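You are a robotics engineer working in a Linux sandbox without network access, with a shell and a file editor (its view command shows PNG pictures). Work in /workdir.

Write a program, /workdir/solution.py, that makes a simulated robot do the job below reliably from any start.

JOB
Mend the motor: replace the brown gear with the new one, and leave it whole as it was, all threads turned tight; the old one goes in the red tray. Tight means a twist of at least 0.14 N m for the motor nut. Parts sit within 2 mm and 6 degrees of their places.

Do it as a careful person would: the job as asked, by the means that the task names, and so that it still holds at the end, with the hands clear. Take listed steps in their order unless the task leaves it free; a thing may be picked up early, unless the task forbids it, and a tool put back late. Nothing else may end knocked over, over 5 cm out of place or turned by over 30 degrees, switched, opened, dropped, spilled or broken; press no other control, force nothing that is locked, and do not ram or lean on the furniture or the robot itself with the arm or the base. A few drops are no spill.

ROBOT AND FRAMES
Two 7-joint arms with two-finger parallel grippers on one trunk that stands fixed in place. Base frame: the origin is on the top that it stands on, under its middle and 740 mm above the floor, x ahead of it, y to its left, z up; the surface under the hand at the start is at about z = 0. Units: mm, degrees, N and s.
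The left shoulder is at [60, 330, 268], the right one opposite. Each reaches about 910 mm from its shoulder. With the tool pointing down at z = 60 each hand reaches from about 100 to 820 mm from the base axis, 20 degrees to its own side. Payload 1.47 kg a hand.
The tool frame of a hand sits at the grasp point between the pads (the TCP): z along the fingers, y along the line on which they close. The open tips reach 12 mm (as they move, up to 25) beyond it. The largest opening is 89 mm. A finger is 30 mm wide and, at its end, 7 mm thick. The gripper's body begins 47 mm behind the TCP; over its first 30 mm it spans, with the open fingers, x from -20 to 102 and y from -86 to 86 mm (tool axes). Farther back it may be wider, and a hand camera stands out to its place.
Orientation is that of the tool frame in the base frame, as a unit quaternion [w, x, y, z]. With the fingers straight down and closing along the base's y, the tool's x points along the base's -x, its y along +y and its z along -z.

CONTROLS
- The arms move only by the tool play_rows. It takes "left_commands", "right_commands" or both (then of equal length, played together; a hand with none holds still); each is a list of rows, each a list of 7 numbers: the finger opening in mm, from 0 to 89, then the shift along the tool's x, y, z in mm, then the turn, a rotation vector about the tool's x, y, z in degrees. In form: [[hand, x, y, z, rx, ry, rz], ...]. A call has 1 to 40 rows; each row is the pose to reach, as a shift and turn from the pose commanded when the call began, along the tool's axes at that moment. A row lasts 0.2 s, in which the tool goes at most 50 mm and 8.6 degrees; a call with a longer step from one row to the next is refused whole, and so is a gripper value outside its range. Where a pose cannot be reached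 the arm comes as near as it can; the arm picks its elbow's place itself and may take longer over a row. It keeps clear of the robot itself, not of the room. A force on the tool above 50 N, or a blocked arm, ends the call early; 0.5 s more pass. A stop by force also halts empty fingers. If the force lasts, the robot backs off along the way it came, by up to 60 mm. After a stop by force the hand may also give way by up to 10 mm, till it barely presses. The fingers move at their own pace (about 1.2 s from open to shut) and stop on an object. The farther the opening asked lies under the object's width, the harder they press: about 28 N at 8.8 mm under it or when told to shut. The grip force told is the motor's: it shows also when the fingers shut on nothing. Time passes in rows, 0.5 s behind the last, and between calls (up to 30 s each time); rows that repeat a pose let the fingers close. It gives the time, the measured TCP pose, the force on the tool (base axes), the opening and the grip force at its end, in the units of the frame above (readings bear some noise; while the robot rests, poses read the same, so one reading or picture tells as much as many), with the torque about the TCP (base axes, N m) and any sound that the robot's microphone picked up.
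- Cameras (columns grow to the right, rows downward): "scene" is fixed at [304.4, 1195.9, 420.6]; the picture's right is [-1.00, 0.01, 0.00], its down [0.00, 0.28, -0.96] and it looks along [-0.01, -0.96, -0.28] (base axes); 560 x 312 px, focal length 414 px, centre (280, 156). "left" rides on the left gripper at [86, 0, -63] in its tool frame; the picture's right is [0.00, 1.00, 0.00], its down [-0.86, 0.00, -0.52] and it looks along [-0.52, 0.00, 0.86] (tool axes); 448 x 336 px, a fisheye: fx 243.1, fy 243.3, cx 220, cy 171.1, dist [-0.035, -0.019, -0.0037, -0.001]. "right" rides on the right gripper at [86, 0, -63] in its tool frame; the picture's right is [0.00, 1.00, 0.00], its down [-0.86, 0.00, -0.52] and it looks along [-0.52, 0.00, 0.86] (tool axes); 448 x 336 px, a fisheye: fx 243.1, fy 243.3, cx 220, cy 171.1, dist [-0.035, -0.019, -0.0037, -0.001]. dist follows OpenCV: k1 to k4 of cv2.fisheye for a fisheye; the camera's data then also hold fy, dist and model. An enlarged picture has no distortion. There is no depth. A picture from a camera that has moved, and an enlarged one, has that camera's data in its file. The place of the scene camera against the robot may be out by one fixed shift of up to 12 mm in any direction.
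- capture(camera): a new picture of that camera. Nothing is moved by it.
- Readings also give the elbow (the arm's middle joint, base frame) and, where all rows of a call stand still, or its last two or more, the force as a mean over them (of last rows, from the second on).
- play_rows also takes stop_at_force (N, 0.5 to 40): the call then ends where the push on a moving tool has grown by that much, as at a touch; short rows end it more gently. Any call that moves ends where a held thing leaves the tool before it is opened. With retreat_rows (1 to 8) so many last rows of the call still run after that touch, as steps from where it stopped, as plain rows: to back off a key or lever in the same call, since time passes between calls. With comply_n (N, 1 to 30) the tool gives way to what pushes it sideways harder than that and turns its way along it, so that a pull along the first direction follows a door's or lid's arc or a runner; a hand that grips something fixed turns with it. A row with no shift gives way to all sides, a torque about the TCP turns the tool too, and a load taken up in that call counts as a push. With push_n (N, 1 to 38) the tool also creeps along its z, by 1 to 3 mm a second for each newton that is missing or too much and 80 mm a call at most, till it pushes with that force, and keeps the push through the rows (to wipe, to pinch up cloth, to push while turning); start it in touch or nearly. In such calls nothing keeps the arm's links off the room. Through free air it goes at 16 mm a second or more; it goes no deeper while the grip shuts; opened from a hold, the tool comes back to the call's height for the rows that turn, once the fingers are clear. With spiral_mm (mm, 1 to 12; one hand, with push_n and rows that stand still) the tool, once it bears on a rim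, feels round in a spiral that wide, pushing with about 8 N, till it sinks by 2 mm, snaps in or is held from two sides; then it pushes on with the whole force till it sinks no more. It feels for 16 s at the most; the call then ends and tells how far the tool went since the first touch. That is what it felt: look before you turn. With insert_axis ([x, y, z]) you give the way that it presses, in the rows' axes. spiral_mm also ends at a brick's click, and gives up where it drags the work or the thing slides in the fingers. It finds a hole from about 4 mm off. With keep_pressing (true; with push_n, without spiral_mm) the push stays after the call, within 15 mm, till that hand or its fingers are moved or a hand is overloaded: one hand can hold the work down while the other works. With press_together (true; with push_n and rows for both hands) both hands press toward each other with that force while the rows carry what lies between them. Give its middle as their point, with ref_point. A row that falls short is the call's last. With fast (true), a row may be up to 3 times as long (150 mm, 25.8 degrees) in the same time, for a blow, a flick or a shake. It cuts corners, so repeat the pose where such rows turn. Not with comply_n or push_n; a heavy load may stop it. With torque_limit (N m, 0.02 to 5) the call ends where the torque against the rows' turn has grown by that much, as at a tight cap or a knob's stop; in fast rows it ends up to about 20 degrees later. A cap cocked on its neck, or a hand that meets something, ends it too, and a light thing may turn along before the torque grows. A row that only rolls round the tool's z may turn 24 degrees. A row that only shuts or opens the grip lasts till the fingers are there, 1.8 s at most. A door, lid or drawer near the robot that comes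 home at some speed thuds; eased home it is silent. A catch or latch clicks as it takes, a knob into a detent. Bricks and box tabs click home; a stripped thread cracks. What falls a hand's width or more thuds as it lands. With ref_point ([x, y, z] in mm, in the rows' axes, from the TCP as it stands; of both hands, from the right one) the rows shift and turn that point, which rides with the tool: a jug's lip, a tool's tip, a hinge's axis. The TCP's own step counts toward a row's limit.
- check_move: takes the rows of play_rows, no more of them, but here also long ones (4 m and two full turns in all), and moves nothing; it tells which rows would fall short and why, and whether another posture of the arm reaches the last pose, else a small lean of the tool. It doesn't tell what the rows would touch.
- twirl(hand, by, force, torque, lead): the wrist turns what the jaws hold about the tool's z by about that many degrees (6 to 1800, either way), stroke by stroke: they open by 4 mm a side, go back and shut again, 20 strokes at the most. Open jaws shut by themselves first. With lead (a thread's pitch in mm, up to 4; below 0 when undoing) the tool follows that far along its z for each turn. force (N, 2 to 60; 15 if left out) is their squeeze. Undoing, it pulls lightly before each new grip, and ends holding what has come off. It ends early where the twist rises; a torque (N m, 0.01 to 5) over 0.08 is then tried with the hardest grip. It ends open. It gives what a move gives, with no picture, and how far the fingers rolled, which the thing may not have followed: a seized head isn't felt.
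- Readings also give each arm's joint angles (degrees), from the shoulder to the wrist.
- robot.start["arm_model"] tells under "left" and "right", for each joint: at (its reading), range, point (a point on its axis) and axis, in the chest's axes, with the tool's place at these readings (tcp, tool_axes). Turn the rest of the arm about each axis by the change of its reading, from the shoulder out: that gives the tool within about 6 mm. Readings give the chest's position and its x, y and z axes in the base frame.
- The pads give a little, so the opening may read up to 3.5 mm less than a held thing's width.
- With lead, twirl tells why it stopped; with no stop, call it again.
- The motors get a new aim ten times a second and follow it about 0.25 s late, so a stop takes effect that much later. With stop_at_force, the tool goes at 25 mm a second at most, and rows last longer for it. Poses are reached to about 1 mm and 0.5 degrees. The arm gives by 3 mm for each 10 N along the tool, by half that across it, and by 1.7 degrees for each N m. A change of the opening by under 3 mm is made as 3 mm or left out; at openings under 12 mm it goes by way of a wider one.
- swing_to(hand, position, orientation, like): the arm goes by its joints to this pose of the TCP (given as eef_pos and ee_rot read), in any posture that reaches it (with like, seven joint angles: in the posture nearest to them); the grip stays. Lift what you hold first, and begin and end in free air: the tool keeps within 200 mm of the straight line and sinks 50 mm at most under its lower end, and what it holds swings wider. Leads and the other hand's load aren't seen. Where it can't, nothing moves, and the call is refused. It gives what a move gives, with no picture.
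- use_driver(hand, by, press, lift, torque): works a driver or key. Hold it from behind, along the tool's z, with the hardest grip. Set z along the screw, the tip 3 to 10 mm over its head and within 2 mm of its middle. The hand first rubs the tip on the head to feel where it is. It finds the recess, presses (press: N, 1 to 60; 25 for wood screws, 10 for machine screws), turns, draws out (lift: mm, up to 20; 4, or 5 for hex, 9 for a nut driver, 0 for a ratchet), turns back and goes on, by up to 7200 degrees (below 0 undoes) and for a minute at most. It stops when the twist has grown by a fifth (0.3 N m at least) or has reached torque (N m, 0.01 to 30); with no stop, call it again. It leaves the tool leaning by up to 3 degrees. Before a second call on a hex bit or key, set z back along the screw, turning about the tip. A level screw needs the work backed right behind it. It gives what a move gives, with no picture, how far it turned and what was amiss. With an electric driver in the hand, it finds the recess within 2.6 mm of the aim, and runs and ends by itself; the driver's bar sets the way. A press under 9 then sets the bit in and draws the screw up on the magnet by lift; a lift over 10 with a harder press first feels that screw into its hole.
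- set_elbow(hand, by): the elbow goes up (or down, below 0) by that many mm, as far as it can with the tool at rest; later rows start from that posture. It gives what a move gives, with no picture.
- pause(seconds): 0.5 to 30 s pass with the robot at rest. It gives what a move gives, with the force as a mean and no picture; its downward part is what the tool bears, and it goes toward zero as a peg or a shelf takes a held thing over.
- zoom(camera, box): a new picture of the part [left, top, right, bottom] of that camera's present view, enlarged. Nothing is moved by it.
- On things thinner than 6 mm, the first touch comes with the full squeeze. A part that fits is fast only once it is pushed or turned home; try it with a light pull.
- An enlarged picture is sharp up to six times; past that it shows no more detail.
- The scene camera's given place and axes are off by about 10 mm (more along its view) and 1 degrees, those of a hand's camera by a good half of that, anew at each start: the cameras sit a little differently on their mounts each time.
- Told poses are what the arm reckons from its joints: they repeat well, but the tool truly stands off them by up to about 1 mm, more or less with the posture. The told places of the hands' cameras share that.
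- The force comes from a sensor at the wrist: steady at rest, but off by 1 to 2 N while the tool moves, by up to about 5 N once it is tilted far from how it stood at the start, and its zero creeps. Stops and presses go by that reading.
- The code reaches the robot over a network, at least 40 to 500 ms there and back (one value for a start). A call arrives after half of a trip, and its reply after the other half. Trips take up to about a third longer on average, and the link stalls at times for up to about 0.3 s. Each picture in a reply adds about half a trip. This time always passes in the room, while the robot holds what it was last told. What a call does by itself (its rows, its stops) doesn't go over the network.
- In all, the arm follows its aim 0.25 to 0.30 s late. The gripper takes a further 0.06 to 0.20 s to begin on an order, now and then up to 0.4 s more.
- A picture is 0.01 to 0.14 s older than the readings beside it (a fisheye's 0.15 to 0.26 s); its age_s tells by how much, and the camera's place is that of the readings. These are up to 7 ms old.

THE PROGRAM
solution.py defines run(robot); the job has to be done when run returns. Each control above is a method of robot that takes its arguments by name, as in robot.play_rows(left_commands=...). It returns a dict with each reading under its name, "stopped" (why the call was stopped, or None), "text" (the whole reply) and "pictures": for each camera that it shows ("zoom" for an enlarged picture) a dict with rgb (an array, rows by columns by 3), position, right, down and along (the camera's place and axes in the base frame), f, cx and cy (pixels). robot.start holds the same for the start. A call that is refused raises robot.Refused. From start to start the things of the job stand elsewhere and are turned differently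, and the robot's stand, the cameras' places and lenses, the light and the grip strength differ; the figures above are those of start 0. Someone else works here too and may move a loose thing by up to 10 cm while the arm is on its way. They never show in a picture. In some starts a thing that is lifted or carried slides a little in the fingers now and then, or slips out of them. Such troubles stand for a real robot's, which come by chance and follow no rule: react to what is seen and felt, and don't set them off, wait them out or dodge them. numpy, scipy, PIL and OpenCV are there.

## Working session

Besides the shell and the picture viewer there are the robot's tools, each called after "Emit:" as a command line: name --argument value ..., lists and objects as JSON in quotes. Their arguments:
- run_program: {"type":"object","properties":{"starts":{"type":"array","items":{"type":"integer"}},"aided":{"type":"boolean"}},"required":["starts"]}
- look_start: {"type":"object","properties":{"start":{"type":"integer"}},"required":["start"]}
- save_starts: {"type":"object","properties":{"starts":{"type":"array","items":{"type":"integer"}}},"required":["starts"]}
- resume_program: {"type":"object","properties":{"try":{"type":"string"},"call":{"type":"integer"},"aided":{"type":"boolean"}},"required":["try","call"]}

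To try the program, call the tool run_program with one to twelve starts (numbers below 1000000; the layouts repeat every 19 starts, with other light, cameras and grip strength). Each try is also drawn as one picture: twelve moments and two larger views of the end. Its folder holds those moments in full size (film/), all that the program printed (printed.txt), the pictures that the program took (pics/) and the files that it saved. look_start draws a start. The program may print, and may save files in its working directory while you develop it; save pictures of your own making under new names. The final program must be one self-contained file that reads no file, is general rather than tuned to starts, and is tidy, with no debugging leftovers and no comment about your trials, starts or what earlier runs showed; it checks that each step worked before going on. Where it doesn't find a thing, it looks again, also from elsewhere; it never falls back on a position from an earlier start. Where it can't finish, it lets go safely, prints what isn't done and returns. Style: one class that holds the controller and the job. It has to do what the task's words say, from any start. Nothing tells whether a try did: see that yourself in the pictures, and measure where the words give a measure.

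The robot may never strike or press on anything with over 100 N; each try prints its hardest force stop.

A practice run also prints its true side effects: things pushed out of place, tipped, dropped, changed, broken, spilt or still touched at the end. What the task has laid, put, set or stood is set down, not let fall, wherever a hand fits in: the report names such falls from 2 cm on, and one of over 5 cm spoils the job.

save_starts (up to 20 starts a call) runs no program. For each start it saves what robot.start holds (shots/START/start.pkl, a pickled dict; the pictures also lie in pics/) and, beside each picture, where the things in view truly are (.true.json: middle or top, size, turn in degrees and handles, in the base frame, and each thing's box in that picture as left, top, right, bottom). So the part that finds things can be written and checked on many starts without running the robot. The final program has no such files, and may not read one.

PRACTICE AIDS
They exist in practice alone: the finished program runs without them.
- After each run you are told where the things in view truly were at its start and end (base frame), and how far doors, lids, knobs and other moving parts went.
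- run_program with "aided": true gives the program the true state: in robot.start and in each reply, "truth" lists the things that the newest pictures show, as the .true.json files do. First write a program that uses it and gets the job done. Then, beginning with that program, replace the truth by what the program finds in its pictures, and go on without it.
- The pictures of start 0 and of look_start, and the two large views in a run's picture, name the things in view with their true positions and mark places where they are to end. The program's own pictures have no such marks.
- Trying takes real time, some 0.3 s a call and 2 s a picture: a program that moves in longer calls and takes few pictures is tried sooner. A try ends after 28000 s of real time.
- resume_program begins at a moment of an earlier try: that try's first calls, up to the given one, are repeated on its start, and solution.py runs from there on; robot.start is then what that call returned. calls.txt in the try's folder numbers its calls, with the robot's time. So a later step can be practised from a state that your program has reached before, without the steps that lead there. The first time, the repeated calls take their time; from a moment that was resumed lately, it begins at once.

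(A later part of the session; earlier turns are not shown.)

```bash
cd /workdir && wc -l dev/main.py dev/hook.py dev/fuzz.py && sed -n 1,420p dev/main.py
```

```text
 1083 dev/main.py
   44 dev/hook.py
   45 dev/fuzz.py
 1172 total
"""Mend the hub motor: strip it down to its gears, change the brown one and build it up again.

The left arm does the work, fingers down. Units are mm, degrees and N, in the robot's base frame.
A part's pose is [x, y, z, yaw, lean about x, lean about y] of the middle of its underside.
"""
import contextlib
from itertools import chain, product

import cv2
import numpy as np
from scipy.interpolate import NearestNDInterpolator
from scipy.optimize import least_squares
from scipy.spatial.transform import Rotation


def heading(degrees):
    return np.array([np.cos(np.radians(degrees)), np.sin(np.radians(degrees))])


def bearing_of(vector):
    return np.degrees(np.arctan2(vector[1], vector[0]))


def nearest(angle, period, wanted):
    """The angle, give or take whole periods, that lies closest to the wanted one."""
    return wanted + (angle - wanted + period / 2) % period - period / 2


def circle(radius, z, wall=0.0, at=(0.0, 0.0), count=48, arc=(0, 360), hole=False):
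    """Outline points: rows of x, y, z, the outward normal's x, y and the depth of the wall below."""
    out = heading(arc[0] + (np.arange(count) + 0.5) / count * (arc[1] - arc[0])).T
    return np.c_[at + radius * out, np.full(count, z), -out if hole else out, np.full(count, wall)]


def band(inner, outer, z, wall=0.0, at=(0.0, 0.0), count=48):
    return np.r_[circle(outer, z, wall, at, count), circle(inner, z, wall, at, count, hole=True)]


def flat(normal, distance, span, z, wall, count=8):
    return np.array([[*(distance * heading(normal) + s * heading(normal + 90)), z, *heading(normal), wall]
                     for s in np.linspace(*span, count)])


def hand_shape(opening):
    """Points on the fingers, the gripper's body and the wrist, in the tool's axes from between the fingertips."""
    fingers = [(x, side * (opening / 2 + out), -back) for x in (-16, -8, 0, 8, 16) for side in (-1, 1)
               for out, back in ((0, 0), (8, 0), (14, 30))]
    body = [(x, y, -72) for x in (-22, 20, 62, 104) for y in (-88, -44, 0, 44, 88)]
    wrist = [(*(55 * heading(a)), -back) for a in range(0, 360, 45) for back in (120, 170)]
    return np.array(fingers + body + wrist)


BOARD_Z = 12.0
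PAD = 8.0
AXLE_TOP = 137.0
PIN_CIRCLE = 27.0
PITCH = 1.25
TIGHT = 0.26    # N m, with a good margin over the 0.14 that the nut needs
SHOULDER = np.array([60.0, 330.0])
HANDOVER = np.array([300.0, 130.0, 430.0])  # where both hands can meet, high above everything
THIRDS, SIXTHS = range(0, 360, 120), range(0, 360, 60)

# Looks: the colour (tone) inside the outline, the turn after which it repeats (period) and the share
# of it that has to be seen. In the hand's shade the nut's top looks darker than its walls.
# Sizes: radius, height, the width between the fingers, the height of the fingertips over the
# underside (bite), that of the underside in the motor (seat) and where teeth or pins meet (mesh).
# The round parts have facets; turned by that angle (facet) off a corner, the fingers lie flat on two.
GEAR = dict(tone='blue', period=0, share=0.6, outline=band(6.22, 9.24, 12),
            radius=19, height=12, width=38, bite=2, seat=75, on='gear set', mesh=86.5)
PARTS = {
    'nut': dict(
        tone='dark', period=60, share=0.4,
        outline=np.vstack([flat(a, 9.5, (-4.4, 4.4), 15, 15) for a in SIXTHS] + [circle(6.25, 15, count=24)]),
        radius=11, height=15, width=19, bite=1.8, seat=127, on='shell'),
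    'shaded nut': dict(
        tone='dark', period=60, height=15,
        outline=np.vstack([flat(a, 9.5, (-4.4, 4.4), 15, wall) for a in SIXTHS for wall in (0, 15)])),
    'washer': dict(
        tone='red', period=0, share=0.52, outline=band(6.27, 12.45, 5, 5),
        radius=12.5, height=5, width=23.2, facet=22.5, bite=0.7, seat=122, on='shell'),
    'shell': dict(
        tone='dark', period=60, share=0.5,
        outline=np.vstack([circle(2.05, 78, 0, 17.5 * heading(a), 12) for a in SIXTHS]),
        radius=60, height=78, width=42.5, facet=15, bite=62, seat=44, on='bearing'),
    'bearing': dict(
        tone='red', period=0, share=0.45, outline=band(8.6, 11.75, 8),
        radius=14, height=8, width=27, facet=15, bite=0.7, seat=101, on='gear set'),
    'retainer': dict(
        tone='blue', period=120, share=0.25,
        outline=np.vstack([rows for a in THIRDS for rows in (
            circle(7.96, 3, 3, PIN_CIRCLE * heading(a), 20, (a - 135, a + 135)),
            circle(4.3, 3, 3, PIN_CIRCLE * heading(a), 16, hole=True),
            circle(10.95, 14, 14, count=8, arc=(a + 32, a + 88)),
            flat(a + 90, 4.9, (-19, -12), 3, 3, 6), flat(a - 90, 4.9, (12, 19), 3, 3, 6))]),
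        radius=35, height=14, width=20.3, facet=22.5, bite=7.4, seat=87, on='gear set', mesh=93.5),
    'new gear': GEAR,
    'brown gear': GEAR,
    'gear set': dict(
        tone='blue', period=120, share=0.3, radius=46, height=12, seat=75,
        outline=np.vstack([circle(9.24, 12, 0, PIN_CIRCLE * heading(a), 32) for a in THIRDS])),
}

# Poses from which the hand's camera overlooks the bench: x, y, z, yaw, pitch.
LOOKOUTS = [(420, 310, 400, -45, 20), (330, 250, 400, -135, 15), (450, 450, 380, -135, 15), (300, 430, 400, -45, 20)]
# The middles of the patches of the bench that are searched one by one.
PATCHES = [(250, 230), (470, 450), (470, 210), (230, 470), (470, 680), (690, 400)]


class MotorRepair:
    def __init__(self, robot):
        self.robot = robot
        self.now = robot.start
        self.aim, self.yaw, self.pitch, self.grip = self.tcp, 0.0, 0.0, 89.0
        self.turn = self.facing(0)  # the commanded rotation; aim is the commanded place
        self.drifted = False        # whether a stop has left these two only roughly known
        camera = robot.start['pictures']['left']
        self.lens = dict(camera, position=(camera['position'] - self.tcp) @ self.axes,
                         **{key: camera[key] @ self.axes for key in ('right', 'down', 'along')})
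        self.mount = np.zeros(6)    # how the camera sits off its told place: shift and turn
        self.home = None            # the tool's yaw with the camera facing from the motor to the tray
        self.motor = None           # the axle's x, y
        self.tray = None            # the tray's x, y, yaw
        self.relief = NearestNDInterpolator([[0, 0]], [0])  # how high the things of the bench stand at an x, y
        self.overviews = []         # how the bench looked at first, and before the present step
        self.good_gears = []        # the places of the two gears that stay
        self.handed_over = False    # whether the right hand holds the retainer
        self.blocked = []           # yaws at which the fingers met something since the last good grip
        self.built_yaw = {}         # how parts were turned in the motor
        self.spots = {}             # where parts are to be parked
        self.lying = {}             # the poses of the parts that are out of their seats
        self.held = None            # the part in the fingers,
        self.offset = None          # its place along the tool's axes
        self.twist = 0.0            # its yaw against the tool's
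        self.empty = 0.0            # and the opening below which it is gone

    # ------------------------------------------------------------------ moving

    @property
    def tcp(self):
        return np.array(self.now['left_eef_pos'], float)

    @property
    def axes(self):
        return Rotation.from_quat(np.roll(self.now['left_ee_rot'], -1)).as_matrix()

    @property
    def force(self):
        return np.array(self.now['left_wrist_force'], float)

    @property
    def ahead(self):
        """The level direction from the fingers to the camera's side."""
        return heading(self.yaw + 180)

    @property
    def hang(self):
        """From the TCP to the underside of the held part."""
        return self.facing(self.yaw).apply(self.offset)

    @staticmethod
    def facing(yaw, pitch=0.0):
        return Rotation.from_euler('ZY', [yaw, 180 + pitch], degrees=True)

    @staticmethod
    def reach_of_tips(opening):
        return np.interp(opening, [0, 19, 30, 38, 45, 55, 70, 89], [24.7, 25.3, 25, 24.5, 23.8, 22.3, 18.9, 12.5])

    @staticmethod
    def handy(yaw, period, xy, bias=0.0):
        """Of the yaws that grip alike, the one nearest to the middle of the wrist's free range there."""
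        return nearest(yaw, period, bearing_of(xy[:2] - SHOULDER) - 150 + bias)

    def move(self, *legs, **guards):
        """Play legs, each a dict of the xy, z, yaw, pitch and grip to reach, with the step and turn of a row.

        An empty leg is a row of standing still. Tells whether the arm got there without a stop.
        """
        poses, at, yaw, pitch, grip = [], self.aim, self.yaw, self.pitch, self.grip
        for leg in legs:
            to = np.r_[leg.get('xy', at)[:2], leg.get('z', at[2])]
            roll, nod, grip = leg.get('yaw', yaw) - yaw, leg.get('pitch', pitch) - pitch, leg.get('grip', grip)
            way = np.linalg.norm(to - at)
            turn = leg.get('turn', 23.5 if way < abs(roll) / 25 and nod == pitch == 0 else 8.4)
            count = int(np.ceil(max(way / leg.get('step', 40), np.hypot(roll, nod) / turn, 0.5) - 1e-6))
            poses += [(grip, at + s * (to - at), yaw + s * roll, pitch + s * nod) for s in np.arange(1, count + 1) / count]
            _, at, yaw, pitch = poses[-1]
        for first in range(0, len(poses), 40):
            batch, before, start = poses[first:first + 40], self.yaw, self.aim
            back = self.turn.inv()
            rows = [np.r_[g, back.apply(p - self.aim), (back * self.facing(y, n)).as_rotvec(degrees=True)].tolist()
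                    for g, p, y, n in batch]
            self.now = self.robot.play_rows(left_commands=rows, **guards)
            self.grip, self.aim, self.yaw, self.pitch = batch[-1]
            self.turn = self.facing(self.yaw, self.pitch)
            stopped = bool(self.now['stopped']) or np.linalg.norm(self.aim - self.tcp) > 12
            if stopped and 'stop_at_force' in guards and np.linalg.norm((self.aim - self.tcp)[:2]) < 2.5:
                self.aim = np.r_[self.aim[:2], self.tcp[2]]
            elif stopped or 'push_n' in guards:
                self.take_stock((before + self.yaw) / 2)
            self.check_grip(start)
            if stopped:
                return False
        return True

    def take_stock(self, rough_yaw):
        """After a stop, the pose that the arm is in counts as the commanded one."""
        self.aim, self.turn, self.drifted = self.tcp, Rotation.from_matrix(self.axes), True
        self.yaw = nearest(bearing_of(self.axes[:, 1]) - 90, 360, rough_yaw)
        pitch = np.degrees(np.arcsin(self.axes[2, 0]))
        self.pitch = pitch if abs(pitch) > 3 else 0.0

    def check_grip(self, start):
        """Notice when the held part has left the fingers on the way from start."""
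        if not self.held or self.grip > 0:
            return
        part = PARTS[self.held]
        if self.now['stopped'] and not any(word in self.now['stopped'] for word in ('force', 'torque')):
            self.now = self.robot.pause(seconds=0.5)
        if self.now['left_gripper_width'] < self.empty:
            name, self.held, xy = self.held, None, (start + self.tcp)[:2] / 2
            self.lying[name] = np.r_[xy, part['seat'] if self.near_motor(xy, 35) else BOARD_Z, self.yaw + self.twist, 0, 0]
            self.move(dict(grip=part['width'] + 9))
            raise RuntimeError(f'the {name} slipped out of the fingers')

    def swing(self, x, y, z, yaw, pitch=0.0, like=None):
        """Go by the joints, into the posture with the elbow up unless another is given."""
        azimuth, start = bearing_of([x, y] - SHOULDER), self.aim
        like = like or [-azimuth - 15, -45, 15, 140, 10, 85, 175 + yaw - azimuth]
        self.now = self.robot.swing_to(
            hand='left', position=[float(x), float(y), float(z)], like=[float(a) for a in like],
            orientation=np.roll(self.facing(yaw, pitch).as_quat(), 1).tolist())
        self.aim, self.yaw, self.pitch = np.array([x, y, z], float), yaw, pitch
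        self.turn, self.drifted = self.facing(yaw, pitch), bool(self.now['stopped'])
        if self.drifted:
            self.take_stock(yaw)
        self.check_grip(start)
        if self.drifted:
            raise RuntimeError('the arm did not reach its pose')

    def walled(self, xy, reach):
        """Whether tall things may stand within that reach of a place."""
        return self.relief(xy[:2] + circle(reach, 0)[:, :2]).max() > 60

    def travel(self, xy, z, yaw=None, **more):
        """Go to a pose above everything on the way, and come to rest there. Near tall things, feel the way down."""
        yaw = self.yaw if yaw is None else yaw
        turning, tight = abs(yaw - self.yaw) > 35, self.walled(xy, 60)
        level = AXLE_TOP + 12 + (-self.hang[2] if self.held else 25)
        if tight or turning and (self.walled(xy, 90) or self.walled(self.aim, 90)):
            level = 250
        if np.linalg.norm(xy[:2] - self.aim[:2]) < 45 and not self.drifted and not turning:
            level = min(level, self.aim[2])
        level = max(level, z)
        legs = [dict(z=level, step=30), {}] if self.aim[2] < level - 1 else []
        if self.drifted:
            self.move(*legs, {})
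            self.swing(*self.aim, self.yaw, self.pitch, like=list(self.now['left_joint angles']))
            legs = []
        if turning and self.pitch == 0:
            legs.append(dict(yaw=yaw))
        legs.append(dict(xy=xy, z=level, yaw=yaw, pitch=0.0, **more))
        if level > z and not tight:
            legs += [{}, dict(z=z, step=30)]
        if not (self.move(*legs, {}, {}) and (self.aim[2] < z + 1 or self.move(dict(z=z, step=5), {}, stop_at_force=4))):
            self.blocked.append(yaw)
            raise RuntimeError('the arm was stopped on its way')
        self.drifted = np.linalg.norm(self.aim - self.tcp) > 1.8

    def move_right(self, grip, shift=(0, 0, 0), roll=0):
        """Shift the right hand along the base's axes and roll it about its own z."""
        way = Rotation.from_quat(np.roll(self.now['right_ee_rot'], -1)).inv().apply(shift)
        count = int(max(np.linalg.norm(way) / 35, roll / 20)) + 1
        self.now = self.robot.play_rows(right_commands=[[grip, *(s * way).tolist(), 0, 0, s * roll]
                                                        for s in np.linspace(0, 1, count + 1)[1:].tolist()])

    def clear_right_hand(self):
        self.move_right(20, np.array([300.0, -220.0, 430.0]) - self.now['right_eef_pos'])
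        self.handed_over = False

    def height_at(self, points, name):
        """How high the bench and the things on it, but for this part, stand under the points."""
        towers = [(self.motor, 60, 104), (self.motor, 22, AXLE_TOP)]
        for other, pose in self.lying.items():
            top = pose[2] + PARTS[other]['height']
            if other != name:
                towers += [(pose, 22, top), (pose, 60, top - 18)] if other == 'shell' else [(pose, PARTS[other]['radius'], top)]
        if self.handed_over:
            towers += [(HANDOVER - [0, 41, 0], 14, HANDOVER[2] + 9), (HANDOVER - [0, 150, 0], 90, HANDOVER[2] + 90)]
        xy = points[..., :2]
        return np.max([self.relief(xy).reshape(xy.shape[:-1])]
                      + [top * (np.linalg.norm(xy - at[:2], axis=-1) < radius + 2) for at, radius, top in towers], axis=0)

    def roomiest(self, name, grips, step, opening, shifts=(0,), pitch=0.0):
        """The place for the fingertips and the yaw that leave the hand most room; grips are places with their usual yaws.

        Earlier grips are preferred; so are small shifts along the pads and few steps off the usual yaw.
        A pitched hand should not lean toward the shoulder, where the arm folds up.
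        """
        options = []
        for (rank, (place, usual)), turn, shift in product(enumerate(grips), range(0, 360, step), shifts):
            yaw = self.handy(usual + turn, 360, place, -25)
            if abs(yaw - self.handy(0, 1, place, -25)) < 166:
                tips = place + np.r_[shift * heading(yaw + 180), 0]
                points = tips + self.facing(yaw, pitch).apply(hand_shape(opening))
                inward = 0.3 - np.cos(np.radians(yaw - bearing_of(place[:2] - SHOULDER)))
                cost = (np.maximum(self.height_at(points, name) - points[:, 2], 0).sum() + 3 * rank + abs(shift)
                        + abs(yaw - usual) / 20 + 3 * pitch * max(inward, 0)
                        + 30 * sum(abs(nearest(yaw - met, 180, 0)) < 20 for met in self.blocked))
                options.append((cost, tips, yaw))
        return min(options, key=lambda option: option[0])[1:]

    def open_places(self, name):
        """Level places on the board among the parked parts, the widest first."""
        grid = self.plane(self.spots['washer'], BOARD_Z, 90, 3)
        level = np.pad(self.height_at(grid, name) == BOARD_Z, 1).astype(np.uint8)
        room = cv2.distanceTransform(level, cv2.DIST_L2, 5)[1:-1, 1:-1]
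        best = (room == cv2.dilate(room, np.ones((7, 7)))) & (room > 0.75 * room.max())
        return grid[best][np.argsort(-room[best])]

    # ------------------------------------------------------------------ seeing

    def in_camera(self, picture, points, mount):
        axes = np.c_[picture['right'], picture['down'], picture['along']]
        return ((points - picture['position']) @ axes - mount[:3]) @ Rotation.from_rotvec(mount[3:], degrees=True).as_matrix()

    def project(self, picture, points):
        q = self.in_camera(picture, points, self.mount)
        if picture.get('model') == 'fisheye':
            off = np.hypot(q[..., 0], q[..., 1]) + 1e-9
            angle = np.arctan2(off, q[..., 2])
            scale = np.where(angle < 1.3, angle * np.polyval(np.r_[picture['dist'][::-1], 1], angle ** 2), 9) / off
        else:
            scale = 1 / np.maximum(q[..., 2], 1e-3)
        return q[..., :2] * scale[..., None] * [picture['f'], picture.get('fy', picture['f'])] + [picture['cx'], picture['cy']]

    def sample(self, picture, image, points):
        """The image's values at a 2-d array of points in space; NaN outside of the picture."""
        pixels = np.clip(self.project(picture, points) - 0.5, -9, 9999).astype(np.float32)
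        return cv2.remap(image, pixels[..., 0], pixels[..., 1], cv2.INTER_LINEAR, borderValue=(np.nan,) * 3)

    @staticmethod
    def plane(middle, z, half, step, yaw=0.0):
        """A square grid of points on a level plane; its columns run toward yaw."""
        ticks = np.arange(-half, half + step / 2, step)
        xy = middle[:2] + ticks[None, :, None] * heading(yaw) + ticks[:, None, None] * heading(yaw + 90)
        return np.dstack([xy, np.full(xy.shape[:2], z)])

    @staticmethod
    def tone(picture, name):
        """How red, blue, brown or dark each pixel is, whatever the light."""
        colour = cv2.GaussianBlur(picture['rgb'].astype(np.float32), (0, 0), 0.8)
        (r, g, b), total = cv2.split(colour), colour.sum(axis=2) + 30
        if name == 'dark':
            return -0.3 * np.log(colour.max(axis=2) + 8)
        return {'red': r - np.maximum(g, b), 'blue': b - (r + 2 * g) / 3, 'brown': r - b}[name] / total

    def wide(self):
        return self.robot.capture(camera='left')['pictures']['left']

    def close_up(self, point, radius):
        """An enlarged picture that holds a ball of that radius round the point."""
        camera = dict(self.lens, position=self.tcp + self.axes @ self.lens['position'],
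                      **{key: self.axes @ self.lens[key] for key in ('right', 'down', 'along')})
        size = np.array(self.lens['rgb'].shape[1::-1], float)
        half = np.clip(1.1 * camera['f'] * radius / np.linalg.norm(point - camera['position']), size[0] / 12, size[1] / 2.2)
        middle = np.clip(self.project(camera, point), half + 0.01, size - half - 0.01)
        return self.robot.zoom(camera='left', box=np.r_[middle - half, middle + half].tolist())['pictures']['zoom']

    @staticmethod
    def silhouette(part, pose, eye):
        """The part's outline as seen from the eye: walls that face it end at their lower edge."""
        outline = part['outline']
        turn = (Rotation.from_rotvec([*pose[4:], 0], degrees=True) * Rotation.from_euler('z', pose[3], degrees=True)).as_matrix()
        points, normals = outline[:, :3] @ turn.T + pose[:3], outline[:, 3:5] @ turn[:, :2].T
        facing = np.sum(normals * (eye - points), axis=1) > 0
        return points - np.outer(facing * outline[:, 5], turn[:, 2]), normals

    def matches(self, picture, name, guess, reach):
        """Try the outline at all yaws and all level shifts within reach: the best few as (score, pose), best first."""
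        part, step = PARTS[name], 0.6
        eye = picture['position'] + np.c_[picture['right'], picture['down'], picture['along']] @ self.mount[:3]
        z = guess[2] + part['outline'][:, 2].mean()
        poses = [np.r_[guess[:3], guess[3] + turn, guess[4:]] for turn in np.arange(-part['period'] / 2, part['period'] / 2 + 0.1, 3)]
        outlines = [self.silhouette(part, pose, eye) for pose in poses]
        cells = [np.round(((eye + (p - eye) * (z - eye[2]) / (p[:, 2:] - eye[2]))[:, :2] - guess[:2]) / step).astype(int) for p, _ in outlines]
        rim, shift = np.abs(cells).max(), int(reach / step)
        above = self.sample(picture, self.tone(picture, part['tone']), self.plane(guess, z, (rim + shift) * step, step))
        fall = np.nan_to_num(np.dstack(np.gradient(-cv2.GaussianBlur(above, (0, 0), 1))[::-1]))
        fall /= np.maximum(np.linalg.norm(fall, axis=2, keepdims=True), 0.04)
        scores = []
        for cell, (_, normals) in zip(cells, outlines):
            stencil = np.zeros((2 * rim + 1, 2 * rim + 1, 2), np.float32)
            np.add.at(stencil, (cell[:, 1] + rim, cell[:, 0] + rim), normals[:, :2] / len(cell))
            scores.append(cv2.matchTemplate(fall, stencil, cv2.TM_CCORR))
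        score, turn = np.max(scores, axis=0), np.argmax(scores, axis=0)
        peaks = np.argwhere(score == cv2.dilate(score, np.ones((25, 25))))
        return [(score[i, j], poses[turn[i, j]] + step * np.array([j - shift, i - shift, 0, 0, 0, 0]))
                for i, j in peaks[np.argsort(-score[tuple(peaks.T)])[:4]]]

    def edges(self, picture, image, part, pose, span, grain):
        """The edge pixel near each outline point, and the direction across it in grains a pixel (zero if none)."""
        points, normals = self.silhouette(part, pose, picture['position'])
        normals = grain * normals
        steps = np.arange(-span - 0.3, span + 0.31, 0.05)
        profile = self.sample(picture, image, points[:, None] + steps[:, None] * normals[:, None])
        windows = np.lib.stride_tricks.sliding_window_view(np.nan_to_num(-np.diff(profile)), 12, axis=1)
        first = windows.sum(axis=2).argmax(axis=1)
        slopes = windows[np.arange(len(points)), first]
        weights = np.maximum(slopes, 0) ** 2 + 1e-12
        points = points + normals * (steps[first] + 0.05 * weights @ (np.arange(12) + 0.5) / weights.sum(axis=1))[:, None]
        pixels = self.project(picture, points)
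        across = (self.project(picture, points + np.cross([0, 0, 0.1], normals)) - pixels)[:, ::-1] * [1, -1]
        per_grain = 10 * np.sum(across * (self.project(picture, points + 0.1 * normals) - pixels), axis=1)
        return pixels, across * ((slopes.sum(axis=1) > 0.07) / (per_grain + 1e-12))[:, None]

    def fit(self, picture, name, guess, reach, loose):
        """The pose at which the outline lies best on the picture's edges, and the share of it that does.

        A loose fit finds height and lean too. Lengths across edges count in grains: a mm, or more from afar.
        Colours bleed a little, so all their edges may lie in or out by one common amount.
```

```bash
cd /workdir && sed -n 420,860p dev/main.py
```

```text
        Colours bleed a little, so all their edges may lie in or out by one common amount.
        """
        part = PARTS[name]
        image = self.tone(picture, part['tone'])
        _, pose = self.matches(picture, name, guess, reach)[0]
        free = np.diag([1, 1, loose, part['period'] > 0, loose, loose]).astype(float)
        grain = max(1.0, np.linalg.norm(pose[:3] + [0, 0, part['height']] - picture['position']) / 190)

        def misfit(change):
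            points, _ = self.silhouette(part, pose + free @ change[:6], picture['position'])
            bleed = change[6] * across.any(axis=1) * (part['tone'] != 'dark')
            off = np.sum((self.project(picture, points) - pixels) * across, axis=1)
            return np.r_[off + bleed, 0.01 * change[:6], [0.3 * change[6]] * 4]

        for span in (1.4 / grain, 0.8, 0.4):
            pixels, across = self.edges(picture, image, part, pose, span, grain)
            result = least_squares(misfit, np.zeros(7), loss='cauchy', f_scale=span / 4)
            pose = pose + free @ result.x[:6]
        share = np.mean((np.abs(result.fun[:len(pixels)]) < 0.2) & across.any(axis=1))
        self.note(f'fit {name} loose={int(loose)} share={share:.2f}', pose, pose - guess)
        return pose, share

    def locate(self, name, guess, reach, loose=False):
        """A part's pose from a close-up, or None. Even a loose part is taken as level at the guessed height if that fits."""
        part = PARTS[name]
        size = np.linalg.norm(part['outline'][:, :2], axis=1).max()
        picture = self.close_up(guess[:3] + [0, 0, part['outline'][:, 2].mean()], size + reach + 2)
        (pose, share), look = max(((self.fit(picture, look, np.r_[guess[:4], 0, 0], reach, False), look)
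                                   for look in PARTS if look in (name, 'shaded ' + name)), key=lambda fit: fit[0][1])
        if loose:
            free, better = self.fit(picture, look, guess, reach, True)
            if better > share + (-0.05 if abs(free[2] - guess[2]) > 2.5 else 0.15):
                pose, share = free, better
        if share < part['share'] or part is GEAR and (self.brownness(picture, pose) > 0.11) != (name == 'brown gear'):
            return None
        return pose

    def brownness(self, picture, gear):
        value = np.nanmedian(self.sample(picture, self.tone(picture, 'brown'), circle(13.5, gear[2] + 12, at=gear[:2])[None, :, :3]))
        self.note('brownness', value)
        return value

    def upturned(self, retainer):
        """Whether the retainer's hub points down: then its rim is not all blue where it would be seen."""
        picture = self.close_up(retainer[:3], 40)
        rim = retainer[:3] + Rotation.from_rotvec([*retainer[4:], 0], degrees=True).apply(band(8, 9.8, 14)[:, :3])
        blue = self.sample(picture, self.tone(picture, 'blue'), rim[None])
        self.note('upturned', np.sort(blue.ravel())[::8])
        return np.mean(blue < 0.5 * np.percentile(blue, 75)) > 0.05

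    def spot_tray(self, picture):
        """The x, y and yaw of the red square, or None."""
        grid = self.plane(picture['position'], BOARD_Z + 18, 500, 2.0)
        red = (np.nan_to_num(self.sample(picture, self.tone(picture, 'red'), grid)) > 0.2).astype(np.uint8)
        for contour in cv2.findContours(red, cv2.RETR_EXTERNAL, cv2.CHAIN_APPROX_NONE)[0]:
            middle, sides, yaw = cv2.minAreaRect(contour)
            if 44 < min(sides) and max(sides) < 62 and cv2.contourArea(contour) > 0.85 * sides[0] * sides[1]:
                return np.r_[grid[0, 0, :2] + 2 * np.array(middle), yaw]
        return None

    def bare_board(self, picture):
        """A grid that runs from the motor toward the tray, and where on it the board is bare."""
        grid = self.plane((self.motor + self.tray[:2]) / 2, BOARD_Z, 300, 2.0, self.home + 180)
        colour = np.log(np.nan_to_num(self.sample(picture, cv2.GaussianBlur(picture['rgb'].astype(np.float32), (0, 0), 0.8), grid)) + 10)
        light = colour.mean(axis=2)
        tint = colour - light[..., None]
        middle = len(grid) // 2
        grey = np.median(tint[middle - 10:middle + 30, middle - 35:middle + 35], axis=(0, 1))
        usual = cv2.medianBlur((light * 45).astype(np.uint8), 31) / 45
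        bare = (np.abs(tint - grey).max(axis=2) < 0.1) & (light - usual < 0.17) & (light - usual > -0.45) & (light > 3.4)
        bare[:middle - 68] = bare[middle + 69:] = False
        labels = cv2.connectedComponents(cv2.morphologyEx(bare.astype(np.uint8), cv2.MORPH_OPEN, np.ones((5, 5))), connectivity=4)[1]
        board = np.bincount(labels[middle - 10:middle + 30, middle - 35:middle + 35].ravel(), minlength=2)[1:].argmax() + 1
        return grid[..., :2], labels == board

    def far_side(self, xy):
        """How far places lie beside the line from the motor to the tray, away from the robot."""
        across = heading(self.home + 90)
        return (xy - self.motor) @ across * np.sign((self.motor - SHOULDER) @ across)

    def plan_spots(self, xy, bare):
        """Parking places on the bare board, close to the motor, with room for the fingers; or None."""
        along, aside = (xy - self.motor) @ heading(self.home + 180), self.far_side(xy)
        bare = bare & (np.hypot(along, aside) > 90) & (along > 0)
        spots = {}
        for name in ('shell', 'retainer', 'bearing', 'washer', 'nut'):
            radius = PARTS[name]['radius']
            room = 2 * cv2.distanceTransform(bare.astype(np.uint8), cv2.DIST_L2, 5)
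            fits = room > radius + 4
            if spots:
                fits &= (xy - spots['shell'][:2]) @ heading(self.home + 180) > 82
            if not fits.any():
                return None
            cost = along + 0.7 * aside + 20 * np.maximum(28 - room, 0)
            spots[name] = np.r_[xy[fits][cost[fits].argmin()], BOARD_Z]
            bare &= np.linalg.norm(xy - spots[name][:2], axis=2) > radius
        return spots

    def map_bench(self, xy, bare):
        """Heights: the board, what stands on it, the motor's foot and, to be safe, a steep slope beyond its far edge."""
        board = cv2.fillConvexPoly(np.zeros(bare.shape, np.uint8), cv2.convexHull(cv2.findNonZero(bare.astype(np.uint8))), 1)
        heights = BOARD_Z * cv2.dilate(board, np.ones((7, 7))) + PAD * (cv2.erode(board, np.ones((5, 5))) & ~bare)
        foot = 24 * (np.abs((xy - self.motor) @ np.c_[heading(self.home), heading(self.home + 90)]).max(axis=2) < 68)
        slope = 6 * (self.far_side(xy) - self.far_side(xy[bare]).max() - 22)
        self.relief = NearestNDInterpolator(xy.reshape(-1, 2), np.max([heights, foot, slope], axis=0).ravel())

    def overlook(self, lookout):
        if self.aim[2] < 220:
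            self.move(dict(z=240))
        self.swing(*lookout)
        self.move({} if self.held else dict(grip=89))

    def overview(self):
        """A grid of places on the bench and their colours, always seen from the same pose."""
        middle = self.spots['shell'] + [0, 0, 10]
        self.overlook((*(middle[:2] - 30 * heading(self.home + 180)), 330, self.home, 25))
        picture, grid = self.close_up(middle, 240), self.plane(middle, middle[2], 280, 1.0)
        colour = self.sample(picture, cv2.GaussianBlur(picture['rgb'].astype(np.float32), (0, 0), 0.7), grid)
        return grid[..., :2], np.log(np.nan_to_num(colour) + 15)

    def newcomers(self):
        """The x, y and long direction of what has turned up on the bench during this step, the clearest first."""
        xy, now = self.overview()
        blur, changes = np.ones((3, 3)), []
        for _, before in self.overviews:
            before = before + np.median(now - before, axis=(0, 1))
            changes.append(np.maximum(now - cv2.dilate(before, blur), cv2.erode(before, blur) - now).max(axis=2))
        eye = self.tcp + self.axes @ self.lens['position']
        in_sight = [self.height_at(xy + (eye[:2] - xy) * (z - 20) / eye[2], None) < z for z in range(35, 140, 20)]
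        change = np.min(changes, axis=0) * np.all(in_sight, axis=0)
        count, labels = cv2.connectedComponents(cv2.morphologyEx((change > 0.1).astype(np.uint8), cv2.MORPH_CLOSE, np.ones((5, 5))))
        found = []
        for label in range(1, count):
            places, weights = xy[labels == label], np.clip(change[labels == label], 0.01, 0.5) ** 2
            if weights.sum() > 12:
                long = np.linalg.eigh(np.cov(places.T, aweights=weights))[1][:, 1]
                found.append((weights.sum(), np.average(places, axis=0, weights=weights), bearing_of(long)))
        self.note('newcomers', *[np.r_[w, at, a] for w, at, a in found])
        return [item[1:] for item in sorted(found, key=lambda item: -item[0])[:3]]

    def find_motor(self):
        for pose in self.search('shell', [PARTS['shell']['seat']]):
            self.motor, self.home = pose[:2], self.handy(0, 1, pose, 40)
            if self.calibrate():
                return
        raise RuntimeError('the motor was not found')

    def survey(self):
        """Find the tray and room to park the parts."""
        for lookout in LOOKOUTS:
            self.overlook(lookout)
            picture = self.wide()
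            self.tray = self.spot_tray(picture)
            if self.tray is not None:
                self.home = self.handy(bearing_of(self.tray[:2] - self.motor), 180, self.motor)
                xy, bare = self.bare_board(picture)
                self.spots = self.plan_spots(xy, bare)
                self.note('survey', self.motor, self.tray, self.home, self.spots and np.ravel(list(self.spots.values())))
                if self.spots:
                    self.map_bench(xy, bare)
                    return
        raise RuntimeError('the tray or room to park the parts was not found')

    def find_new_gear(self):
        sightings = (self.search('new gear', [BOARD_Z + PAD], near) for near in (self.spots['nut'], None))
        pose = self.first(chain(*sightings), 'the new gear was not found')
        self.spots['new gear'] = np.r_[pose[:2], BOARD_Z + PAD]
        self.lying['new gear'] = np.r_[self.spots['new gear'], 0, 0, 0]

    def calibrate(self):
        """Learn how the camera sits on the hand from views of the hub at several heights and yaws."""
        shell, sightings = PARTS['shell'], []
        for back, z, turn in ((0, 300, 0), (55, 195, 0), (0, 178, 0), (0, 178, -140)):
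            self.travel(self.motor - back * heading(self.home + 180), z, self.home + turn)
            guess = np.r_[self.motor, shell['seat'], self.home, 0, 0]
            picture = self.close_up(guess[:3] + [0, 0, shell['height']], 36)
            pose, share = self.fit(picture, 'shell', guess, 18, loose=True)
            if share < shell['share'] or abs(pose[2] - shell['seat']) > 20:
                return False
            top = pose[:3] + Rotation.from_rotvec([*pose[4:], 0], degrees=True).apply([0, 0, shell['height']])
            sightings.append((picture, self.in_camera(picture, top, self.mount)))
            self.motor = top[:2] if len(sightings) == 1 else self.motor

        def misfit(x):
            top = np.r_[x[6:], shell['seat'] + shell['height']]
            return np.concatenate([self.in_camera(p, top, x[:6]) - seen for p, seen in sightings] + [x[:6] * np.repeat([0.06, 0.5], 3)])

        result = least_squares(misfit, np.r_[self.mount, self.motor])
        self.note('calibration', result.x, result.fun[:-6])
        if np.abs(result.fun[:-6]).max() > 1.0:
            return False
        self.mount, self.motor = result.x[:6], result.x[6:]
        return True

    def search(self, name, heights, near=None):
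        """Yields rough poses of a part with its underside at about one of these heights: near a place, or anywhere."""
        part, yaw = PARTS[name], self.built_yaw.get(name, 0)
        if near is None:
            views = product(LOOKOUTS, np.array(PATCHES, float))
        else:
            views = [((*(near[:2] - 40 * heading(self.home + 180)), 340, self.home, 10), near[:2])]
        for lookout, patch in views:
            if np.linalg.norm(self.aim - lookout[:3]) > 1:
                self.overlook(lookout)
            picture = self.close_up(np.r_[patch, np.mean(heights) + part['height']], 140)
            found = [(score, pose) for z in heights for score, pose in self.matches(picture, name, np.r_[patch, z, yaw, 0, 0], 135)
                     if score > 0.2 and self.could_be(name, pose, picture['position'])]
            found.sort(key=lambda match: -match[0])
            self.note('search', name, patch, *[np.r_[score, pose[:3]] for score, pose in found[:4]])
            radius = min(part['radius'], 40) + 10
            fits = [self.fit(self.close_up(guess[:3] + [0, 0, part['height']], radius), name, guess, 6, loose=True)
                    for score, guess in found[:3] if score > 0.6 * found[0][0]]
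            for pose, share in sorted(fits, key=lambda fit: -fit[1]):
                if (share > part['share'] and min(abs(pose[2] - np.array(heights))) < 25
                        and self.could_be(name, pose, picture['position'])):
                    yield pose

    def could_be(self, name, pose, eye):
        """A sighting counts if it is in safe reach. A loose part has to rest on something, and not be another one."""
        if self.relief(pose[:2]) > 25:
            return False
        if name not in self.lying:
            return True
        alike = [at[:3] for other, at in self.lying.items() if other != name and PARTS[other]['tone'] == PARTS[name]['tone']]
        sight = (pose[:3] - eye) / np.linalg.norm(pose[:3] - eye)
        return (-20 < pose[2] < self.height_at(pose[:2] + circle(12, 0)[:, :2], name).max() + 20
                and all(np.linalg.norm(np.cross(at - eye, sight)) > 10 for at in alike + self.good_gears * (PARTS[name] is GEAR)))

    def find_in_motor(self, name, yaw):
        """Look at a part in its seat, which tells where the axle stands."""
        seat, turn = PARTS[name]['seat'], self.built_yaw.get(name, self.home)

        def view(xy, higher, reach):
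            back, z = (72, 238) if self.held == 'shell' else (PIN_CIRCLE, 182)
            self.travel(xy[:2] - back * heading(yaw + 180), z + higher, yaw)
            return self.locate(name, np.r_[xy[:2], seat, turn, 0, 0], reach)

        def views():
            yield view(self.motor, 0, 5)
            yield view(self.motor, 40, 14)
            for pose in chain(self.search(name, [seat], self.motor), self.search(name, [seat])):
                yield view(pose, 0, 6)

        pose = self.first(views(), f'the {name} was not found in the motor')
        self.motor = pose[:2]
        self.built_yaw.setdefault(name, pose[3])
        return pose

    def find_loose(self, name):
        """The pose of a part that is out of its seat: where it was last, else wherever it is now."""
        part, heights = PARTS[name], [BOARD_Z, 35, 60, 85, 105, 125]

        def view(guess):
            ground = self.height_at(guess[:2], name)
            guess[2] = ground if abs(guess[2] - ground) < 3 else guess[2]
            _, yaw = self.plan_grip(name, guess)
            z = max(guess[2] + part['height'] + 75, AXLE_TOP + 40 if self.near_motor(guess, 150) else 125)
            self.travel(guess, z, yaw, grip=part['width'] + 10)
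            pose = self.locate(name, guess, 9, loose=True)
            if pose is None or not (self.handed_over or self.could_be(name, pose, self.tcp)):
                return None
            if name == 'retainer' and pose[2] > ground + 4 and not self.handed_over and self.upturned(pose):
                self.turn_over(pose)
            if part['radius'] < 30 and np.hypot(*pose[4:]) > 15:
                self.tip_over(name, pose[:2], bearing_of(pose[4:]))
                return None
            return pose

        def views():
            yield view(self.lying[name])
            yield from map(view, self.search(name, heights, self.lying[name]))
            for xy, long in self.newcomers():
                yield view(np.r_[xy, BOARD_Z, self.lying[name][3], 0, 0])
                if name != 'shell':
                    self.tip_over(name, xy, long)
            yield from map(view, self.search(name, heights))

        self.lying[name] = self.first(views(), f'the {name} was not found')
        return self.lying[name]

    def find_tray(self):
        """The tray's middle, looked up anew with a part in the hand."""
        def views():
            self.travel(self.tray[:2] - 70 * self.ahead, 220)
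            yield self.spot_tray(self.wide())
            for lookout in LOOKOUTS:
                self.overlook(lookout)
                yield self.spot_tray(self.wide())

        self.tray = self.first(views(), 'the tray was not found')
        self.note('tray', self.tray)
        return self.tray[:2]

    @staticmethod
    def first(sightings, complaint):
        for sighting in sightings:
            if sighting is not None:
                return sighting
        raise RuntimeError(complaint)

    def near_motor(self, xy, distance):
        return np.linalg.norm(xy[:2] - self.motor) < distance

    def check_hand(self):
        """Measure how the held part sits in the fingers; it has to sit level and near their middle."""
        pose = self.locate(self.held, np.r_[self.tcp + self.hang, self.yaw + self.twist, 0, 0], 9, loose=True)
        if pose is None:
            raise RuntimeError(f'the {self.held} has shifted in the fingers')
        seen = self.facing(self.yaw).inv().apply(pose[:3] - self.tcp)
        self.note('offset', seen, self.offset, pose[3] - self.yaw - self.twist)
        if np.linalg.norm(seen - self.offset) < 1.6:
            seen[0] = (seen[0] + self.offset[0]) / 2
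        self.offset, self.twist = seen, pose[3] - self.yaw
        part = PARTS[self.held]
        bite = self.offset[2] - self.reach_of_tips(part['width'])
        if np.hypot(*pose[4:]) > 3.5 or abs(self.offset[0]) > 6 or bite > (part['bite'] + part['height']) / 2:
            raise RuntimeError(f'the {self.held} has shifted in the fingers')

    # ------------------------------------------------------------------ handling

    def grasp(self, name, pose, xy, yaw, width=None, bite=None):
        """Grip a part with the hand at that place and yaw; by its usual width and bite unless others are given."""
        part = PARTS[name]
        width, bite = width or part['width'], bite or part['bite']
        z = pose[2] + bite + self.reach_of_tips(width)
        self.travel(xy, self.aim[2], yaw, grip=width + 12)
        self.move(dict(z=z, step=5), stop_at_force=5)
        if self.aim[2] < z + max(2.5, part['height'] - part['bite'] - 4):
            self.move(dict(grip=0))
        if self.grip > 0 or abs(self.now['left_gripper_width'] - width) > 2.5:
            self.blocked.append(yaw)
            self.open_and_rise(width)
            raise RuntimeError(f'the {name} could not be gripped')
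        self.held, self.twist, self.empty, self.blocked = name, pose[3] - yaw, width - 5, []
        self.offset = self.facing(yaw).inv().apply(pose[:3] - self.tcp) * [1, 0, 1]
        if self.handed_over:
            self.move_right(20)
            self.clear_right_hand()

    def turn_over(self, pose):
        """Lift the upturned retainer by an eye. The right hand takes another eye, rolls it over and holds it ready."""
        lean, arms = Rotation.from_rotvec([*pose[4:], 0], degrees=True), pose[3] + np.array(THIRDS)
        eyes = pose[:3] + lean.apply([[*(PIN_CIRCLE * heading(a)), 0] for a in arms])
        xy, yaw = self.roomiest('retainer', [(eye, self.handy(a, 180, eye)) for eye, a in zip(eyes, arms)], 180, 28)
        first = np.linalg.norm(eyes - xy, axis=1).argmin()
        self.grasp('retainer', pose, xy, yaw, width=16, bite=xy[2] - pose[2] - 3)
        to_eye = self.facing(yaw).inv().apply(eyes[first - 1] + [0, 0, 1.5] - self.tcp)
        yaw = self.handy(yaw - 90 - arms[first - 1], 360, HANDOVER, -25)
        eye = HANDOVER - [0, PIN_CIRCLE, 0]
        self.move(dict(z=240, step=30))
        self.swing(*(eye - self.facing(yaw).apply(to_eye)), yaw)
        self.now = self.robot.swing_to(hand='right', position=(eye - [0, 85, 0]).tolist(),
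                                       orientation=[0.5 ** 0.5, -0.5 ** 0.5, 0, 0], like=[45, -25, 0, 142, 115, 50, -35])
        self.move_right(20, eye - [0, 24, 0] - self.now['right_eef_pos'])
        self.move_right(0)
        self.handed_over = self.now['right_gripper_width'] > 1
        if not self.handed_over:
            self.clear_right_hand()
            raise RuntimeError('the retainer could not be handed over')
        self.release()
        self.move_right(0, roll=180)
        self.lying['retainer'] = np.r_[HANDOVER - [0, 0, 1.5], -90, 0, 0]
        raise RuntimeError('the retainer had to be turned over')

    def grope(self, name, xy, yaw):
        """Grip a small part however it stands, with the fingertips down on the bench. Tells whether it is held."""
        part = PARTS[name]
        self.travel(xy, self.height_at(xy, name) + 2 * part['radius'] + 45, yaw, grip=2 * part['radius'] + 15)
        self.move(dict(z=20, step=5), stop_at_force=4)
        self.move(dict(z=self.tcp[2] + 2))
        self.move(dict(grip=0))
        if not (part['height'] - 3 < self.now['left_gripper_width'] < 2 * part['radius'] + 5
                and self.move(dict(z=self.aim[2] + 20, step=4), stop_at_force=6)):
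            self.blocked.append(yaw)
            self.open_and_rise(2 * part['radius'])
            return False
        self.held, self.offset, self.empty, self.blocked = name, np.array([0, 0, 26.0]), 2.0, []
        return True

    def tip_over(self, name, xy, long):
        """Take a small part that leans or stands on its rim, and lay it flat where there is room.

        If there was one to take, the step has to begin anew.
        """
        part = PARTS[name]
        opening = 2 * part['radius'] + 15
        usual = self.handy(long - 90, 180, xy)
        if not self.grope(name, *self.roomiest(name, [(np.r_[xy, BOARD_Z], usual)], 15, opening, (0, 6, -6))):
            return
        self.lift()
        place, yaw = self.roomiest(name, [(place, self.home) for place in self.open_places(name)], 15, opening, pitch=45)
        if abs(self.now['left_gripper_width'] - part['height']) < 2.5:
            self.set_down(place, self.handy(yaw + 90, 180, place))
            self.grope(name, place, yaw)
        if self.held:
            self.travel(place[:2] - 10 * heading(yaw + 180), 65, yaw)
            self.move(dict(pitch=45), {})
            self.move(dict(z=BOARD_Z + 15, step=3), stop_at_force=3)
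            self.release()
        self.lying[name] = np.r_[place, 0, 0, 0]
        raise RuntimeError(f'the {name} had to be laid flat')

    def open_and_rise(self, width):
        self.move(dict(grip=width + 9), dict(z=self.aim[2] + 12, step=6), dict(z=self.aim[2] + 45, step=25))

    def release(self):
        name, self.lying[self.held] = self.held, np.r_[self.tcp + self.hang, self.yaw + self.twist, 0, 0]
        self.held = None
        self.open_and_rise(PARTS[name]['width'])

    def lift(self):
        """Take the held part up, clear of the axle if it is on the motor."""
        clear = AXLE_TOP + 4 - self.hang[2]
        if not self.near_motor(self.aim, 60) or self.aim[2] > clear:
            return
        if self.held == 'nut' and self.near_motor(self.aim, 5):
            self.unscrew()
        elif self.held == 'bearing' and self.near_motor(self.aim, 5):
            self.wring(clear)
        elif not self.move(dict(z=min(self.aim[2] + 55, clear), step=5), stop_at_force=14):
            name = self.held
            self.move(dict(z=self.aim[2] - 25, step=3), stop_at_force=6)
            self.release()
            raise RuntimeError(f'the {name} was stuck')

    def wring(self, z):
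        """Work a tight part along the axle by turning it to and fro, which takes little axial force."""
        start, yaw = self.aim[2], self.yaw
        count = 2 * int(np.ceil(abs(z - start) / 9))
        for i in range(0, count, 2):
            there, back = (start + (z - start) * (i + k) / count for k in (1, 2))
            self.move(dict(z=there, yaw=yaw - 130), dict(z=back, yaw=yaw))
            if self.force[2] > 25:
                return

    def set_down(self, place, yaw):
        """Stand the held part at that place."""
        name = self.held
        self.travel(place[:2] - self.facing(yaw).apply(self.offset)[:2], place[2] + 16 - self.hang[2], yaw)
        self.move(dict(z=self.aim[2] - 36, step=2.5), stop_at_force=3)
        self.release()
```

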